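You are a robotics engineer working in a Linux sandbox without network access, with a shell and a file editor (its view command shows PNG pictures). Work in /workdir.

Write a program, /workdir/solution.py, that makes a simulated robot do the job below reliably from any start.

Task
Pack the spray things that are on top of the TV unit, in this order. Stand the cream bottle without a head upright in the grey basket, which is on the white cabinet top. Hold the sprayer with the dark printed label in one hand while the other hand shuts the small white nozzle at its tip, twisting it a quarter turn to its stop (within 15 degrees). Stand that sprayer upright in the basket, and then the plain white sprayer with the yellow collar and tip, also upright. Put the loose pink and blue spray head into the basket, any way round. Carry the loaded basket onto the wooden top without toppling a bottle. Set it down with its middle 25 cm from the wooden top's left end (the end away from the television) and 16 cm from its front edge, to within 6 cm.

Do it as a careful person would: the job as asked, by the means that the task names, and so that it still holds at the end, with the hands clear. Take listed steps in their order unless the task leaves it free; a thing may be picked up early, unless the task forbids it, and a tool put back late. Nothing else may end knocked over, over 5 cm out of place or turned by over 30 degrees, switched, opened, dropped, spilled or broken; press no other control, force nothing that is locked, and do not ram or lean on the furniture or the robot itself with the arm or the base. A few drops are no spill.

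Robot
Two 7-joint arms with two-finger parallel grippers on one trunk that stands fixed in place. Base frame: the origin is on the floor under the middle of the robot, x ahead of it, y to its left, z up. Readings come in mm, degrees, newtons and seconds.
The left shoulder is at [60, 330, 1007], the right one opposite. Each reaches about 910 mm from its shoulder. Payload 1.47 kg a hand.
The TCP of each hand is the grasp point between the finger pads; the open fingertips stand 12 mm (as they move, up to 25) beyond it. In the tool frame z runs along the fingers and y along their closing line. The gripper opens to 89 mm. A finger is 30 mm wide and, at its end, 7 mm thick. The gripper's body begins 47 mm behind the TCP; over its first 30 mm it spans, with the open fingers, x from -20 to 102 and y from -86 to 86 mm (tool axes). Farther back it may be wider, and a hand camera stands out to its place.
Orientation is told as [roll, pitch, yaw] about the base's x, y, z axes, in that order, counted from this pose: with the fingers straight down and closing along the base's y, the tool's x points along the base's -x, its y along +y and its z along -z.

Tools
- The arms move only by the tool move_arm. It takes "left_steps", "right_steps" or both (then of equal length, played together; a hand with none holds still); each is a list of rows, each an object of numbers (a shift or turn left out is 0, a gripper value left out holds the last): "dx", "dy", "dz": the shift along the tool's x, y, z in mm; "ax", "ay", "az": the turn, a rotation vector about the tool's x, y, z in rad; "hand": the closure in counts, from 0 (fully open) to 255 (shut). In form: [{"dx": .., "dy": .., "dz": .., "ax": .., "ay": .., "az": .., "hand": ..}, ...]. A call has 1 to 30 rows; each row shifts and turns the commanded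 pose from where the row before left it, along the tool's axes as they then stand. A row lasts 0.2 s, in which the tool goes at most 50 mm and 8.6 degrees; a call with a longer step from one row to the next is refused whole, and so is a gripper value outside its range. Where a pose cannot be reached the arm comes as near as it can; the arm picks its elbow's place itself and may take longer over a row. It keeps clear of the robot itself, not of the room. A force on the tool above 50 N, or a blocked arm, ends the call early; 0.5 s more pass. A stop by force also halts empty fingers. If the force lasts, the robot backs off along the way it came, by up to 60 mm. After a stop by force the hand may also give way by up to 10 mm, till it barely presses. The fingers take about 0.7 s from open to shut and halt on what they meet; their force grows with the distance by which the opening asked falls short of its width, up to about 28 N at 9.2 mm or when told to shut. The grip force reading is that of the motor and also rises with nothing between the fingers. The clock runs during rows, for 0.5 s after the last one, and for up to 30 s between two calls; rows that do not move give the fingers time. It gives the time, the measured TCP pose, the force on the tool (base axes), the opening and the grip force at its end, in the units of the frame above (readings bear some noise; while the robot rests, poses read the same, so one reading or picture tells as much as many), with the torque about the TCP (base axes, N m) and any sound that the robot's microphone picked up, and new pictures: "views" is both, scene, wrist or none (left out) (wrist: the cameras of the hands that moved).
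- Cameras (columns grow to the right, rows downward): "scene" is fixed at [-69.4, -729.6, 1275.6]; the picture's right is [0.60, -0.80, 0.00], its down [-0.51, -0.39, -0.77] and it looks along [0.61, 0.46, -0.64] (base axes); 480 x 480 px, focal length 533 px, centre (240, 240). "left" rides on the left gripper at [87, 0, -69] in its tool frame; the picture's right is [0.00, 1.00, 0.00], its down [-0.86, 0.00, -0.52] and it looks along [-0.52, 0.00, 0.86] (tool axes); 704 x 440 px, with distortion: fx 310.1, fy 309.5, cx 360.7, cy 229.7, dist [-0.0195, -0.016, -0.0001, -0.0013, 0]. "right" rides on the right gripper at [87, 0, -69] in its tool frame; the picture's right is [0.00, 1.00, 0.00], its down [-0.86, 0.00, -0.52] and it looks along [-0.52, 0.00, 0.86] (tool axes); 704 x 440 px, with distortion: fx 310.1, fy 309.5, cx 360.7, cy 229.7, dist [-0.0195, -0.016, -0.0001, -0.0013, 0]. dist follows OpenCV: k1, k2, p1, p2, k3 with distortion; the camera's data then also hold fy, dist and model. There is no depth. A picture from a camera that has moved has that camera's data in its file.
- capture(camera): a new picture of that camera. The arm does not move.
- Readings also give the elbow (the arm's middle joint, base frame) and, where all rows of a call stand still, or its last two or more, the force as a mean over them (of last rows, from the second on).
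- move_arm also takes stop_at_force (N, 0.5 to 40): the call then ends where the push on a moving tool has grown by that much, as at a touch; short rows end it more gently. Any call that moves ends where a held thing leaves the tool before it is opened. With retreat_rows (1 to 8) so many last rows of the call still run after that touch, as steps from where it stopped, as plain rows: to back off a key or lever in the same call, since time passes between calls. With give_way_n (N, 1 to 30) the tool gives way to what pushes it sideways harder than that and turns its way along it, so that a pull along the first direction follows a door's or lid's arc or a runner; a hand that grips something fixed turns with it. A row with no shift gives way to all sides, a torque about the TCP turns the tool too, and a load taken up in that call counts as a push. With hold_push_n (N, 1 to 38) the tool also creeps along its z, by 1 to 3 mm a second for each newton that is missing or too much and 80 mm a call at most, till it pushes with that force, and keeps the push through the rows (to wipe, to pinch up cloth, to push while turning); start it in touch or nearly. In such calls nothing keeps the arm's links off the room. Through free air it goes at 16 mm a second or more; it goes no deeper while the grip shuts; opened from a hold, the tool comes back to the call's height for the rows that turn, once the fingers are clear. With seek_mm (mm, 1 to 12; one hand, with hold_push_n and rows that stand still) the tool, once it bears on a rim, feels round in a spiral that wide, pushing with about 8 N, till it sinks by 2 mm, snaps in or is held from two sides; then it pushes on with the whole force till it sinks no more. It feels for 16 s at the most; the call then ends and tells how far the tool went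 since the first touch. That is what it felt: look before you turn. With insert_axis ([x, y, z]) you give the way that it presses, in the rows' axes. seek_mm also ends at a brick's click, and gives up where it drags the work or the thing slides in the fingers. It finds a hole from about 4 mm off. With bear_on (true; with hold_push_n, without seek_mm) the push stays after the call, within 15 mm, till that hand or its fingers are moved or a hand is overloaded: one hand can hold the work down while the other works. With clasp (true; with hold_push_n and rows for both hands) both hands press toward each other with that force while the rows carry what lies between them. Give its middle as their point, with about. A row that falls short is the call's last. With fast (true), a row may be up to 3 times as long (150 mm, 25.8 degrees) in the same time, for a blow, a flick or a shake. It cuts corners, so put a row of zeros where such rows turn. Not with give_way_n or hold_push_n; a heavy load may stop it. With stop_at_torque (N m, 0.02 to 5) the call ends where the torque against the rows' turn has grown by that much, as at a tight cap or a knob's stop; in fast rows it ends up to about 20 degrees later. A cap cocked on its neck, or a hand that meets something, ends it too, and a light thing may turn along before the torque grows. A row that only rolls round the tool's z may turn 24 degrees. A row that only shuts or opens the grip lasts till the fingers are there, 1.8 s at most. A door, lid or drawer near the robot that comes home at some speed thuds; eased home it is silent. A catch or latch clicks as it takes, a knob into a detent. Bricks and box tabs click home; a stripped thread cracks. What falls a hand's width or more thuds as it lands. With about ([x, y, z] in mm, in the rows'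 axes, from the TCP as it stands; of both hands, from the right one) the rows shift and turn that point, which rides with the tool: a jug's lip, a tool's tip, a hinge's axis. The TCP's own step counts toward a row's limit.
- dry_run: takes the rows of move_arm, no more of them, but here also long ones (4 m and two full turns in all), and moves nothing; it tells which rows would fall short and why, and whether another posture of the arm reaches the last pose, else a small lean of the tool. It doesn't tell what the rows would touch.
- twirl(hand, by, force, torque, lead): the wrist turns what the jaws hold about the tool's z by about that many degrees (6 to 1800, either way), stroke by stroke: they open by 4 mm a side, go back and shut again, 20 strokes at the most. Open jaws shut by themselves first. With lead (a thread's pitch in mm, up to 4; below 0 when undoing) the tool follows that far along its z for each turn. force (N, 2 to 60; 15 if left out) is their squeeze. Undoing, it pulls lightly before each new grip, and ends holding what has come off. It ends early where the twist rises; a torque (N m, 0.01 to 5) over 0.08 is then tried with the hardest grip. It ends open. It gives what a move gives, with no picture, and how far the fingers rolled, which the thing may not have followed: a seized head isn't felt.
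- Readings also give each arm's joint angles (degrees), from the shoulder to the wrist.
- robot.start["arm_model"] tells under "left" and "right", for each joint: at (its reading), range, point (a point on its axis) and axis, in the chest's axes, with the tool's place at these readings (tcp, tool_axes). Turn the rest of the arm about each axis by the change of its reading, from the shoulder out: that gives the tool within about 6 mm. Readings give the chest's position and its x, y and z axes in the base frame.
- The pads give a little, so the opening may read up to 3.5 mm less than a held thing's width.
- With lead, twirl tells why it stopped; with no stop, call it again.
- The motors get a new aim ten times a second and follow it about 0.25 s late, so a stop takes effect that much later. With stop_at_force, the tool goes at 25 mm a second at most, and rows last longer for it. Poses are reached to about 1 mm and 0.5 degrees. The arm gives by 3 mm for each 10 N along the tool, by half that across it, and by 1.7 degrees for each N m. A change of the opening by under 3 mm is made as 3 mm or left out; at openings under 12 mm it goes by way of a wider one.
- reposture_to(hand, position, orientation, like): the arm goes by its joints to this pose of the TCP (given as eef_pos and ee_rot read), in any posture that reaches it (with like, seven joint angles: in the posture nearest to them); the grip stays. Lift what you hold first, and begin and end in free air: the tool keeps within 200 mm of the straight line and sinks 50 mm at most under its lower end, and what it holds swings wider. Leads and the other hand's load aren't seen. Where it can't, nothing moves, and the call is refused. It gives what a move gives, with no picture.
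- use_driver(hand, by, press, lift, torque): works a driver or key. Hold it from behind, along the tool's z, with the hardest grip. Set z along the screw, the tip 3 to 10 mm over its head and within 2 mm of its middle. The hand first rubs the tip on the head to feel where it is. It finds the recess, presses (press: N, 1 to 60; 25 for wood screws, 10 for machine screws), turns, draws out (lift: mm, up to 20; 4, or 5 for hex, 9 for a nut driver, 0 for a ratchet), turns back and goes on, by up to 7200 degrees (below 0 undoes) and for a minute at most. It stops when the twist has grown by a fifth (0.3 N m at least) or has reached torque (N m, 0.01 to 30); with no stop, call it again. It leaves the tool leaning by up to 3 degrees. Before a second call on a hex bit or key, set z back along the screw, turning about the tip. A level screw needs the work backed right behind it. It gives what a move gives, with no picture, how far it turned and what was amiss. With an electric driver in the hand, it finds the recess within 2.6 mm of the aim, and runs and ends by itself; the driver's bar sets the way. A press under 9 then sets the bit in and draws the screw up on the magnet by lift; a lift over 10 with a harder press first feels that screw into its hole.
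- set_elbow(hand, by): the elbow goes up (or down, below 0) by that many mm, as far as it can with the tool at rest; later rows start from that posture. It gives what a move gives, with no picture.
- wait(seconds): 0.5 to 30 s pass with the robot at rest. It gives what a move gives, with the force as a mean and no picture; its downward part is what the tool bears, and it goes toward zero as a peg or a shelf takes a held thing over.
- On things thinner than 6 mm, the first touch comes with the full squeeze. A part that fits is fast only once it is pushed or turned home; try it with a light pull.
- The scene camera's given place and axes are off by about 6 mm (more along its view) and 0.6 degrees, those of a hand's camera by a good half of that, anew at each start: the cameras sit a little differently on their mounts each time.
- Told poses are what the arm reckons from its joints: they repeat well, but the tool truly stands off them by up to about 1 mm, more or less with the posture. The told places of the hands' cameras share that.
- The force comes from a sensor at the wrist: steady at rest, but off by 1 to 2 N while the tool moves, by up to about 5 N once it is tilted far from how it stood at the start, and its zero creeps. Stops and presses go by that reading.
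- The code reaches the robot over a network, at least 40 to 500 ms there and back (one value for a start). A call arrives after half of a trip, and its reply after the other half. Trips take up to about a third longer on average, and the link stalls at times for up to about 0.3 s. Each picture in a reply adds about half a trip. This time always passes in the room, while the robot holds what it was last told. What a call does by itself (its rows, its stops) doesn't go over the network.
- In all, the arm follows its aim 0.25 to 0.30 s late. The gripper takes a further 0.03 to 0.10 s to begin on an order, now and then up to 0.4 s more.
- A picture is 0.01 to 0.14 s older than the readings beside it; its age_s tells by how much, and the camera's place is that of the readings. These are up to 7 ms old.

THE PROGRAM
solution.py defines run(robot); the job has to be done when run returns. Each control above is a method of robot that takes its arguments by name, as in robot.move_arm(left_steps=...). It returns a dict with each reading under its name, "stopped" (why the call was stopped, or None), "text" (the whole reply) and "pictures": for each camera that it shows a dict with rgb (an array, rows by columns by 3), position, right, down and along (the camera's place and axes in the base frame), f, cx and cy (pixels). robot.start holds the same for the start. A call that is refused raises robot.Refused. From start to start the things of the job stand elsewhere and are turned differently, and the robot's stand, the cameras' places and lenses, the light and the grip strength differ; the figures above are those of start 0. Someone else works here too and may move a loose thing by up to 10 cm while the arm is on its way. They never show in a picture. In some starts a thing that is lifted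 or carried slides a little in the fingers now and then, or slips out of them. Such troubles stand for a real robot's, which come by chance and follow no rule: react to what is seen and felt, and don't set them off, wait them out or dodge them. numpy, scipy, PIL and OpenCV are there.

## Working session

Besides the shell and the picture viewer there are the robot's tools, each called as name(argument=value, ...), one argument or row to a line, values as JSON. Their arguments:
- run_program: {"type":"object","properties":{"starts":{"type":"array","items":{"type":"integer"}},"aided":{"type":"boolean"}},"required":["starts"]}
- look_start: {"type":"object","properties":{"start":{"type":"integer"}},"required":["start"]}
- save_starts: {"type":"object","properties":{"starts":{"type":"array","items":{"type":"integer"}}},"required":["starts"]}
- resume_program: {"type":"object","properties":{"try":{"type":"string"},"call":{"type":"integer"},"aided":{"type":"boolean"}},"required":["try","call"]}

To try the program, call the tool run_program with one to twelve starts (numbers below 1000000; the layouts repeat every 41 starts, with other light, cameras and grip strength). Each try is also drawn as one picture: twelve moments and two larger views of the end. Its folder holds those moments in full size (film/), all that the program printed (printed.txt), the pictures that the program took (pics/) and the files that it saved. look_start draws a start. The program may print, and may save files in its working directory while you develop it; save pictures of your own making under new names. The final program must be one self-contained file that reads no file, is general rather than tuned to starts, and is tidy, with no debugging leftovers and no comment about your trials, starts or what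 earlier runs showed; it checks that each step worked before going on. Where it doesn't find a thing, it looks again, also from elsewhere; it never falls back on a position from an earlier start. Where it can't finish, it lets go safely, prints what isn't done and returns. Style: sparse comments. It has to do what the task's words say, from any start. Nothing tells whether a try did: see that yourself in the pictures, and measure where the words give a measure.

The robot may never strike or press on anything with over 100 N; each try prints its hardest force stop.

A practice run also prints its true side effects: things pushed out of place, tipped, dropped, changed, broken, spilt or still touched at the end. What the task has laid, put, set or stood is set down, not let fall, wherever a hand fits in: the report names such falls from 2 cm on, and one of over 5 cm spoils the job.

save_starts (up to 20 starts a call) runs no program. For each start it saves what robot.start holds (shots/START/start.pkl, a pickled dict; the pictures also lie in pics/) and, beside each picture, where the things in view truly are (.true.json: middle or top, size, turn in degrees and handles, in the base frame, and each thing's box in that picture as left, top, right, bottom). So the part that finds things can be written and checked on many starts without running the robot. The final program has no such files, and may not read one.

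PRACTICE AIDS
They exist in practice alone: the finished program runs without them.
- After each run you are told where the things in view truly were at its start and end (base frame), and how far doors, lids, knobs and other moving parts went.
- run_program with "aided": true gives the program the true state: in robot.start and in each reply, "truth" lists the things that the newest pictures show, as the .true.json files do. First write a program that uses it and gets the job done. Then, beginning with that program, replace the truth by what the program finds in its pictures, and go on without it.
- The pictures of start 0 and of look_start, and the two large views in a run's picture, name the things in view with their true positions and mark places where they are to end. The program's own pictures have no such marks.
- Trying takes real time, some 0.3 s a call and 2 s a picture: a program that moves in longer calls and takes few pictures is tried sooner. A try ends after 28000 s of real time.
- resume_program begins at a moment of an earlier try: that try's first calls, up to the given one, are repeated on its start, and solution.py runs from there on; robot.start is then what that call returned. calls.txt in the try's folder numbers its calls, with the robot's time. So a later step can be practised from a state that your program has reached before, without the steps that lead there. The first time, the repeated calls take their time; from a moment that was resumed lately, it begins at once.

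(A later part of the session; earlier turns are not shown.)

```bash
cd /workdir && ls -la . dev tmp | head -120 && wc -l dev/p*.py dev/q*.py
```

```text
.:
total 64
drwxr-xr-x  8 agent agent  4096 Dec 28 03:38 .
drwxr-xr-x 22 root  root   4096 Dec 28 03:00 ..
drwxr-xr-x  2 agent agent  4096 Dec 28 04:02 dev
drwxr-xr-x  2 agent agent  4096 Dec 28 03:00 pics
drwxr-xr-x 10 agent agent  4096 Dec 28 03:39 runs
drwxr-xr-x 42 agent agent  4096 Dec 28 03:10 shots
-rw-r--r--  1 agent agent 25955 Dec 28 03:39 solution.py
drwxr-xr-x  3 agent agent  4096 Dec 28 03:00 start0
drwxr-xr-x  2 agent agent  4096 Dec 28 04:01 tmp

dev:
total 160
drwxr-xr-x 2 agent agent  4096 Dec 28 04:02 .
drwxr-xr-x 8 agent agent  4096 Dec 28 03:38 ..
-rwxr-xr-x 1 agent agent   404 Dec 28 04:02 all.sh
-rw-r--r-- 1 agent agent   908 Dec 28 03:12 e1.py
-rw-r--r-- 1 agent agent  1336 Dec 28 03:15 e2.py
-rw-r--r-- 1 agent agent   744 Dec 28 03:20 e3.py
-rw-r--r-- 1 agent agent  2878 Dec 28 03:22 e4.py
-rw-r--r-- 1 agent agent  4216 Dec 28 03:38 e5.py
-rw-r--r-- 1 agent agent  4564 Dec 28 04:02 fake.py
-rw-r--r-- 1 agent agent  1497 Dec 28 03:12 kin.py
-rw-r--r-- 1 agent agent  1618 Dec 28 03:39 lint.py
-rw-r--r-- 1 agent agent   670 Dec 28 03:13 mont.py
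-rw-r--r-- 1 agent agent  1311 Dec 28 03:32 off.py
-rw-r--r-- 1 agent agent  4820 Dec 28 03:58 p1_base.py
-rw-r--r-- 1 agent agent  5100 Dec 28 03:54 p2_kin.py
-rw-r--r-- 1 agent agent  7279 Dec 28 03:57 p3_shapes.py
-rw-r--r-- 1 agent agent  4985 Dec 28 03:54 p4_view.py
-rw-r--r-- 1 agent agent  4445 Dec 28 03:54 p5_find.py
-rw-r--r-- 1 agent agent  4648 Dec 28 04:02 p6_scene.py
-rw-r--r-- 1 agent agent 11179 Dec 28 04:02 p7_arm.py
-rw-r--r-- 1 agent agent 13958 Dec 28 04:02 p8_plan.py
-rw-r--r-- 1 agent agent 11371 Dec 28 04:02 q2_job.py
-rw-r--r-- 1 agent agent  1770 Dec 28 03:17 vis.py
-rw-r--r-- 1 agent agent  3141 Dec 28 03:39 x2.py
-rw-r--r-- 1 agent agent  2468 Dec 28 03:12 xlib.py

tmp:
total 23136
drwxr-xr-x 2 agent agent    4096 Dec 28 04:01 .
drwxr-xr-x 8 agent agent    4096 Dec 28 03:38 ..
-rw-r--r-- 1 agent agent     850 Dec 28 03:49 a1.py
-rw-r--r-- 1 agent agent     593 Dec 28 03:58 a2.py
-rw-r--r-- 1 agent agent    2685 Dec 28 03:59 a3.py
-rw-r--r-- 1 agent agent    1296 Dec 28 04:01 a4.py
-rw-r--r-- 1 agent agent     529 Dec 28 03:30 c1.py
-rw-r--r-- 1 agent agent    1393 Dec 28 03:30 c2.py
-rw-r--r-- 1 agent agent     649 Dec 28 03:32 c3.py
-rw-r--r-- 1 agent agent    4044 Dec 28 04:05 fa.txt
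-rw-r--r-- 1 agent agent    5471 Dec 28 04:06 fb.txt
-rw-r--r-- 1 agent agent    6602 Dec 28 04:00 heads.pkl
-rw-r--r-- 1 agent agent     511 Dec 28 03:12 k1.py
-rw-r--r-- 1 agent agent     907 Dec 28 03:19 k2.py
-rw-r--r-- 1 agent agent     517 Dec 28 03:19 k3.py
-rw-r--r-- 1 agent agent     867 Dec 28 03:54 k4.py
-rw-r--r-- 1 agent agent  324611 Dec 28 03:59 m.png
-rw-r--r-- 1 agent agent 1901531 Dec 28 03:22 m2.png
-rw-r--r-- 1 agent agent 4468148 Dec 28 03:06 m_left_0.png
-rw-r--r-- 1 agent agent 2818658 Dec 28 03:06 m_left_1.png
-rw-r--r-- 1 agent agent 4616674 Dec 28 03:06 m_right_0.png
-rw-r--r-- 1 agent agent 3048533 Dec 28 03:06 m_right_1.png
-rw-r--r-- 1 agent agent 3676739 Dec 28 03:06 m_scene_0.png
-rw-r--r-- 1 agent agent 2720778 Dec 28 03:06 m_scene_1.png
-rw-r--r-- 1 agent agent     543 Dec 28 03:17 o1.py
-rw-r--r-- 1 agent agent    1412 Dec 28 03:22 o2.py
-rw-r--r-- 1 agent agent     597 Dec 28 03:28 o3.py
-rw-r--r-- 1 agent agent     695 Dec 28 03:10 t2.py
-rw-r--r-- 1 agent agent     827 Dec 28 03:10 tab.py
  156 dev/p1_base.py
   90 dev/p2_kin.py
  137 dev/p3_shapes.py
  111 dev/p4_view.py
   84 dev/p5_find.py
  109 dev/p6_scene.py
  233 dev/p7_arm.py
  259 dev/p8_plan.py
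  266 dev/q2_job.py
 1445 total
```

```bash
cd /workdir && cat dev/p1_base.py dev/p2_kin.py dev/p3_shapes.py
```

```text
import copy
import itertools
from dataclasses import dataclass

import cv2
import numpy as np
from scipy import ndimage
from scipy.sparse.csgraph import dijkstra
from scipy.spatial import ConvexHull
from scipy.spatial.distance import cdist
from scipy.spatial.transform import Rotation

UP = np.array([0.0, 0.0, 1.0])
DOWNWARD = np.diag([-1.0, 1.0, -1.0])


class Mishap(Exception):
    """A step went wrong; it may be tried again after a new look."""


# ---------------------------------------------------------------- geometry

def unit(v):
    v = np.asarray(v, float)
    return v / np.maximum(np.linalg.norm(v, axis=-1, keepdims=True), 1e-9)


def norm(v):
    return np.linalg.norm(v, axis=-1)


def turn(axis, degrees):
    vector = unit(axis) * np.radians(np.asarray(degrees, float))[..., None]
    return Rotation.from_rotvec(vector.reshape(-1, 3)).as_matrix().reshape(vector.shape + (3,))


def yawed(degrees):
    return turn(UP, degrees)


def angle_between(a, b):
    return np.degrees(np.arccos(np.clip(np.sum(unit(a) * unit(b), -1), -1, 1)))


def bearing(v):
    return np.degrees(np.arctan2(v[..., 1], v[..., 0]))


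def wrap(degrees, period=360):
    return (degrees + period / 2) % period - period / 2


def ramp(values, low, high):
    return np.clip((values - low) / (high - low), 0, 1)


def grid(*ranges):
    return np.stack(np.meshgrid(*ranges, indexing="ij"), -1).reshape(-1, len(ranges)).astype(float)


def lines(*chains, step=4.0):
    """Points along polylines, and beside each the point a millimetre further on."""
    points, ahead = [], []
    for chain in chains:
        for a, b in itertools.pairwise(np.asarray(chain, float)):
            count = max(1, round(norm(b - a) / step))
            points.append(a + (np.arange(count)[:, None] + 0.5) / count * (b - a))
            ahead.append(points[-1] + unit(b - a))
    return np.concatenate(points), np.concatenate(ahead)


def peaks(rows, scores, apart, count):
    """The best rows that differ from each other by more than apart in some column."""
    found, scores = [], scores.copy()
    while len(found) < count and np.isfinite(scores).any():
        found.append(rows[np.argmax(scores)])
        scores[(np.abs(rows - found[-1]) <= apart).all(1)] = -np.inf
    return np.array(found)


def cheapest(costs, count):
    order = np.argsort(costs)[:count]
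    return order[np.isfinite(costs[order])]


def aim(heading, tilt, roll):
    """Tool axes: fingers tilted from straight down toward a heading; at roll 180 the camera is on top."""
    return yawed(heading) @ turn([0, -1, 0], tilt) @ yawed(roll) @ DOWNWARD


@dataclass
class Pose:
    p: np.ndarray
    R: np.ndarray

    def __post_init__(self):
        self.p, self.R = np.asarray(self.p, float), np.asarray(self.R, float)
        batch = np.broadcast_shapes(self.p.shape[:-1], self.R.shape[:-2])
        self.p, self.R = np.broadcast_to(self.p, batch + (3,)), np.broadcast_to(self.R, batch + (3, 3))

    def __matmul__(self, other):
        return Pose(self.p + (self.R @ other.p[..., None])[..., 0], self.R @ other.R)

    def __getitem__(self, index):
        return Pose(self.p[index], self.R[index])

    def __len__(self):
        return len(self.p)

    @property
    def inverse(self):
        back = np.swapaxes(self.R, -1, -2)
        return Pose(-(back @ self.p[..., None])[..., 0], back)

    @property
    def tilt(self):
        return angle_between(self.R[..., 2], UP)

    def apply(self, points):
        return points @ np.swapaxes(self.R, -1, -2) + self.p[..., None, :]

    def at(self, point):
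        return self.p + self.R @ np.asarray(point, float)

    def local(self, points):
        return (points - self.p) @ self.R

    def shifted(self, by):
        return Pose(self.p + by, self.R)

    def backed(self, distance):
        return Pose(self.p - np.asarray(distance)[..., None] * self.R[..., 2], self.R)

    def toward(self, other, share):
        twist = Rotation.from_matrix(self.R.T @ other.R).as_rotvec()
        share = np.asarray(share, float)[..., None]
        return Pose(self.p + share * (other.p - self.p), self.R @ Rotation.from_rotvec(share * twist).as_matrix())

    def gap(self, other):
        return norm(self.p - other.p), np.degrees(Rotation.from_matrix(self.inverse.R @ other.R).magnitude())


def stack(poses):
    return Pose(np.array([pose.p for pose in poses]), np.array([pose.R for pose in poses]))


def pairs(first, second):
    """Every pose of the first batch composed with every pose of the second."""
    both = first[:, None] @ second[None]
    return Pose(both.p.reshape(-1, 3), both.R.reshape(-1, 3, 3))


def level(rows, height):
    """Upright poses from rows of x, y and yaw."""
    rows = np.asarray(rows, float)
    return Pose(rows * [1, 1, 0] + np.multiply.outer(height, UP), yawed(rows[..., 2]))


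# ---------------------------------------------------------------- kinematics

def spin(R):
    """Rotation vectors of turns by less than half a circle."""
    skew = (R - np.swapaxes(R, -1, -2))[..., [2, 0, 1], [1, 2, 0]]
    return unit(skew) * np.arctan2(norm(skew), np.trace(R, axis1=-2, axis2=-1) - 1)[..., None]


class Kinematics:
    def __init__(self, model, chest):
        self.zero = np.array(model["at"])
        self.low, self.high = np.array(model["range"]).T
        self.points = chest.apply(np.array(model["point"]))
        self.axes = unit(model["axis"]) @ chest.R.T
        self.tool = chest @ Pose(model["tcp"], Rotation.from_matrix(np.array(model["tool_axes"]).T).as_matrix())
        self.cross = np.cross(np.eye(3), self.axes[:, None])
        self.shoulder = self.points[0]
        self.sense = np.sign(self.axes[0, 2])

    def forward(self, q):
        """The tool's poses and the joints' points and axes for rows of joint angles."""
        angle = np.radians(q - self.zero)[..., None, None]
        turns = np.eye(3) + np.sin(angle) * self.cross + (1 - np.cos(angle)) * (self.cross @ self.cross)
        R, shift = np.eye(3)[None], np.zeros((len(q), 3))
        points, axes = np.empty((len(q), 7, 3)), np.empty((len(q), 7, 3))
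        for i in range(7):
            points[:, i], axes[:, i] = R @ self.points[i] + shift, R @ self.axes[i]
            R = R @ turns[:, i]
            shift = points[:, i] - R @ self.points[i]
        return Pose(R @ self.tool.p + shift, R @ self.tool.R), points, axes

    def solve(self, goal, q, rest=None, rounds=32):
        """Joint angles for the goals, from the seeds q; the free elbow is drawn toward rest."""
        q = np.array(q, float)
        pull = np.array([0.0, 0.0, 1.0, 0.0, 0.6, 0.0, 0.0])
        for k in range(rounds):
            tool, points, axes = self.forward(q)
            error = np.c_[(goal.p - tool.p) / 300, spin(goal.R @ tool.inverse.R)]
            J = np.concatenate([np.cross(axes, tool.p[:, None] - points) / 300, axes], 2)
            drift = np.zeros_like(q)
            if rest is not None and k < rounds - 8:
                cramp = np.maximum(self.low + 25 - q, 0) - np.maximum(q - self.high + 25, 0)
                drift = np.radians(0.25 * pull * (rest - q) + 0.5 * cramp)
            residue = error - np.einsum("nij,ni->nj", J, drift)
            step = drift + (J @ np.linalg.solve(np.swapaxes(J, 1, 2) @ J + 4e-4 * np.eye(6), residue[..., None]))[..., 0]
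            step *= np.minimum(1, 0.35 / (np.abs(step).max(1, keepdims=True) + 1e-9))
            if rest is None and np.abs(error).max() < 5e-4:
                break
            q = np.clip(q + np.degrees(step), self.low + 4, self.high - 4)
        return q, np.abs(error).max(1) < 2e-3

    def seeds(self, goal):
        """Elbow-up postures near each goal: with a straight wrist, and with the wrist bent either way."""
        upper, fore = 298.0, 351.0
        reach = goal.backed(247).p - self.shoulder
        out, drop = norm(reach[:, :2]) - 60, -reach[:, 2]
        span = np.clip(np.hypot(out, drop), 200, upper + fore - 5)
        q = np.zeros((len(reach), 7))
        q[:, 0] = self.sense * bearing(reach)
        q[:, 1] = 80 + np.degrees(np.arctan2(drop, out) - np.arccos((upper**2 + span**2 - fore**2) / (2 * upper * span)))
        q[:, 3] = 203 - np.degrees(np.arccos((upper**2 + fore**2 - span**2) / (2 * upper * fore)))
        tool, _, axes = self.forward(q)
        bend = np.cross(axes[:, 5], tool.R[..., 2])
        ahead, down, aside = (np.sum(goal.R[..., 2] * v, 1) for v in (tool.R[..., 2], bend, np.cross(axes[:, 4], bend)))
        q = np.array([q, q, q])
        q[0, :, 5] = np.degrees(np.arctan2(down, ahead))
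        for seed, sign in zip(q[1:], (1, -1)):
            seed[:, 4], seed[:, 5] = np.degrees([np.arctan2(sign * aside, sign * down),
                                                 sign * np.arctan2(np.hypot(down, aside), ahead)])
        for seed in q:
            tool, _, axes = self.forward(seed)
            seed[:, 6] = np.degrees(np.arctan2(np.sum(np.cross(tool.R[..., 0], goal.R[..., 0]) * axes[:, 6], 1),
                                               np.sum(tool.R[..., 0] * goal.R[..., 0], 1)))
        return np.clip(q.reshape(-1, 7), self.low + 10, self.high - 10)

    def strain(self, q):
        """Grows toward the joints' ends, the stretched arm and twisted postures."""
        cramp = np.maximum(30 - np.minimum(q - self.low, self.high - q), 0) / [16, 16, 16, 24, 16, 16, 16]
        stretch = np.maximum(75 - q[:, 3], 0) / 22
        return (cramp**2).sum(1) + stretch**2 + (q[:, 2] / 80) ** 2 + (q[:, 4] / 110) ** 2 + np.where(q[:, 3] < 36, np.inf, 0)

    def postures(self, goal):
        """The easiest posture for each goal, and its strain (infinite out of reach)."""
        each = np.arange(len(goal))
        q, reached = self.solve(goal[np.tile(each, 3)], self.seeds(goal), rest=np.zeros(7))
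        strain = np.where(reached, self.strain(q), np.inf)
        best = strain.reshape(3, -1).argmin(0) * len(each) + each
        return q[best], strain[best]


# ---------------------------------------------------------------- shapes (mm)

WOOD_TOP, CABINET_TOP, BASKET_FLOOR = 442.0, 420.0, 3.0
WALL, CABINET_FRONT, CABINET_LEFT, CABINET_RIGHT = 315.0, -60.0, 589.0, -591.0
RIM, RIM_HEIGHT, HANDLE_HEIGHT, RIM_CORNER, FLARE = np.array([166.0, 124.0]), 89.0, 107.0, 45.0, 0.24
NOZZLE, NOZZLE_AXIS = np.array([48.5, 0, 203.0]), unit([0.929, 0, 0.37])
MOUNT = Pose([86.7, 0, -69.7], np.array([[0, 1, 0], [-0.856, 0, -0.517], [-0.517, 0, 0.856]]).T)
COLLAR = np.array([0, 0, 149.0])
TUBE = np.array([[-10, 0, 45], [-10, 0, 0], [-12, 0, -30], [-16, 0, -60], [-22, 0, -94.0]])
HEAD_WEIGHT = np.array([0, 0, 68.0])


def rod(start, direction, profile, sides=28):
    """Corners of a round part; the profile lists (distance along it, radius)."""
    direction = unit(direction)
    across = unit(np.cross(direction, [0, 1, 0]))
    spokes = turn(direction, np.arange(sides) * 360 / sides) @ across
    return np.concatenate([np.asarray(start, float) + s * direction + r * spokes for s, r in profile])


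def slab(outline, half):
    return np.array([[x, y, z] for x, z in outline for y in (-half, half)], float)


class Shape:
    """A rigid thing as named convex parts, with its distance field and points of its skin."""
    CELL = 2.5

    def __init__(self, parts):
        self.names, self.parts = zip(*parts)
        self.corners = np.concatenate(self.parts)
        self.origin = self.corners.min(0) - 12 * self.CELL
        cells = np.ceil((self.corners.max(0) - self.origin) / self.CELL).astype(int) + 13
        grid = self.origin + self.CELL * np.moveaxis(np.indices(cells), 0, -1)
        inside = np.zeros(cells, bool)
        for part in self.parts:
            near = ((grid > part.min(0) - 1) & (grid < part.max(0) + 1)).all(-1)
            planes = np.unique(ConvexHull(part).equations.round(3), axis=0)
            inside[near] |= (grid[near] @ planes[:, :3].T + planes[:, 3] < 0.5).all(1)
        depth = ndimage.distance_transform_edt(inside)
        self.field = (self.CELL * (ndimage.distance_transform_edt(~inside) - depth)).astype(np.float32)
        self.field -= np.sign(self.field) * self.CELL / 4
        skin = grid[depth == 1]
        self.skin = skin[np.unique(np.round(skin / 13), axis=0, return_index=True)[1]]

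    def distance(self, points):
        cell = (points - self.origin) / self.CELL
        inner = np.clip(cell, 0, np.array(self.field.shape) - 1)
        return self.field[tuple(np.moveaxis(np.rint(inner).astype(int), -1, 0))] + 0.8 * self.CELL * norm(cell - inner)

    def outline(self, pose, view, step=4.0):
        """Points of the shape that lie on its parts' outlines in a view, each with a point just ahead."""
        hulls, chains = [], []
        for part in self.parts:
            pixels = view.project(pose.apply(part)).astype(np.float32)
            order = cv2.convexHull(pixels, returnPoints=False)[:, 0]
            hulls.append(pixels[order])
            chains.append(part[np.r_[order, order[0]]])
        depths = [norm(pose.at(part.mean(0)) - view.pose.p) for part in self.parts]
        points, ahead, owners = [], [], []
        for i, chain in enumerate(chains):
            p, a = lines(chain, step=step)
            pixels, keep = view.project(pose.apply(p)), np.ones(len(p), bool)
            for j, hull in enumerate(hulls):
                if j != i and (depths[j] < depths[i] or self.names[j] == self.names[i]):
                    side, offset = unit(np.roll(hull, -1, 0) - hull), pixels[:, None] - hull
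                    keep &= (side[:, 0] * offset[..., 1] - side[:, 1] * offset[..., 0]).min(1) < -0.5
            points.append(p[keep])
            ahead.append(a[keep])
            owners += [self.names[i]] * keep.sum()
        return np.concatenate(points), np.concatenate(ahead), np.array(owners)


BOTTLE_PARTS = [("body", rod([0, 0, 0], UP, [(0, 42), (3, 45), (66, 45.5), (72, 43), (80, 36), (97, 20)], 40)),
                ("neck", rod([0, 0, 0], UP, [(97, 19.8), (139, 15.5)], 20))]
BOTTLE = Shape(BOTTLE_PARTS + [("mouth", rod([0, 0, 0], UP, [(139, 11.8), (155, 11.8)], 16))])
SPRAYER = Shape(BOTTLE_PARTS + [
    ("collar", rod([0, 0, 0], UP, [(139, 16.5), (157, 16.5), (159, 14.5)], 20)),
    ("head", rod([0, 0, 0], UP, [(159, 10), (170, 10)], 12)),
    ("head", slab([(-11.5, 170), (-11.5, 183), (0, 191), (14, 180), (11, 170)], 8.5)),
    ("head", slab([(0, 191), (40.5, 208), (45, 196), (14, 180)], 8.5)),
    ("head", slab([(3, 193), (-8, 193), (-19, 189), (-18, 187), (0, 190)], 7.5)),
    ("head", slab([(-19, 189), (-29, 181), (-38, 171), (-36.5, 170), (-18, 187)], 7.5)),
    ("nozzle", rod(NOZZLE, NOZZLE_AXIS, [(-6, 7.2), (3.5, 7.2), (6.5, 4.5)], 12))])
HEAD = Shape([
    ("blue", slab([(-28, 74), (-20, 91), (0, 94), (10, 94), (10, 68), (-20, 67)], 11)),
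    ("blue", slab([(10, 94), (20, 94), (38, 90), (38, 74), (10, 73)], 10)),
    ("blue", slab([(-22, 89), (-37, 73), (-26, 73)], 8)),
    ("blue", rod([-10, 0, 0], UP, [(57, 10), (68, 10)], 10)),
    ("pink", rod([-10, 0, 0], UP, [(38, 16.5), (55, 16.5), (57, 14)], 14)),
    ("pink", rod([0, 0, 64], [1, 0, 0], [(0, 4), (16, 4)], 6)),
    ("pink", slab([(17, 74), (25, 74), (25, 58), (14, 58)], 5.5)),
    ("pink", slab([(25, 58), (39, 22), (35, 21), (21, 42), (14, 58)], 5.5)),
    ("pink", rod([38, 0, 82], [1, 0, 0], [(0, 7.5), (8, 7.5), (11, 5)], 8))] + [
    ("tube", rod(a, b - a, [(0, 2.2), (norm(b - a), 2.2)], 6)) for a, b in itertools.pairwise(TUBE)])


def basket_loop(height=RIM_HEIGHT, inset=0.0, step=6.0):
    """Points round the basket's wall at a height, and their level outward normals."""
    radius = RIM_CORNER - FLARE * (RIM_HEIGHT - height) - inset
    angles = np.radians(np.add.outer(np.arange(4) * 90, np.linspace(0, 90, 8)))
    centres = np.array([[1, 1], [-1, 1], [-1, -1], [1, -1]])[:, None] * (RIM - RIM_CORNER)
    loop = (centres + radius * np.stack([np.cos(angles), np.sin(angles)], -1)).reshape(-1, 2)
    loop = np.c_[loop, np.full(len(loop), height)]
    points, ahead = lines(np.r_[loop, loop[:1]], step=step)
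    return points, np.cross(ahead - points, UP)


def rim_height(points):
    handle = (np.abs(points[..., 0]) > 120) * np.cos(np.minimum(np.abs(points[..., 1]) / 68, 1) * np.pi / 2) ** 2
    return RIM_HEIGHT + (HANDLE_HEIGHT - RIM_HEIGHT) * handle


def past_rim(points):
    """Level distance of points outside the rim's outline (below 0 inside), in the basket's frame."""
    corner = np.abs(points[..., :2]) - (RIM - RIM_CORNER)
    return norm(np.maximum(corner, 0)) + np.minimum(corner.max(-1), 0) - RIM_CORNER


class Basket:
    rim, outward = basket_loop(step=15)
    rim[:, 2] = rim_height(rim)
    skin = corners = np.r_[rim, basket_loop(0, 4, step=25)[0]]

    @staticmethod
    def distance(points):
        beyond, height = past_rim(points), np.clip(points[..., 2], 0, rim_height(points) - 3)
        across = beyond + 4 + FLARE * np.maximum(RIM_HEIGHT - height, 0)
        return np.hypot(0.97 * across, points[..., 2] - height) - 3


CREAM, LABELLED, PLAIN = "the cream bottle", "the labelled sprayer", "the plain sprayer"
SPRAY_HEAD, BASKET = "the pink and blue spray head", "the basket"
BOTTLES = (CREAM, LABELLED, PLAIN)
SHAPES = {CREAM: BOTTLE, LABELLED: SPRAYER, PLAIN: SPRAYER, SPRAY_HEAD: HEAD, BASKET: Basket}
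```

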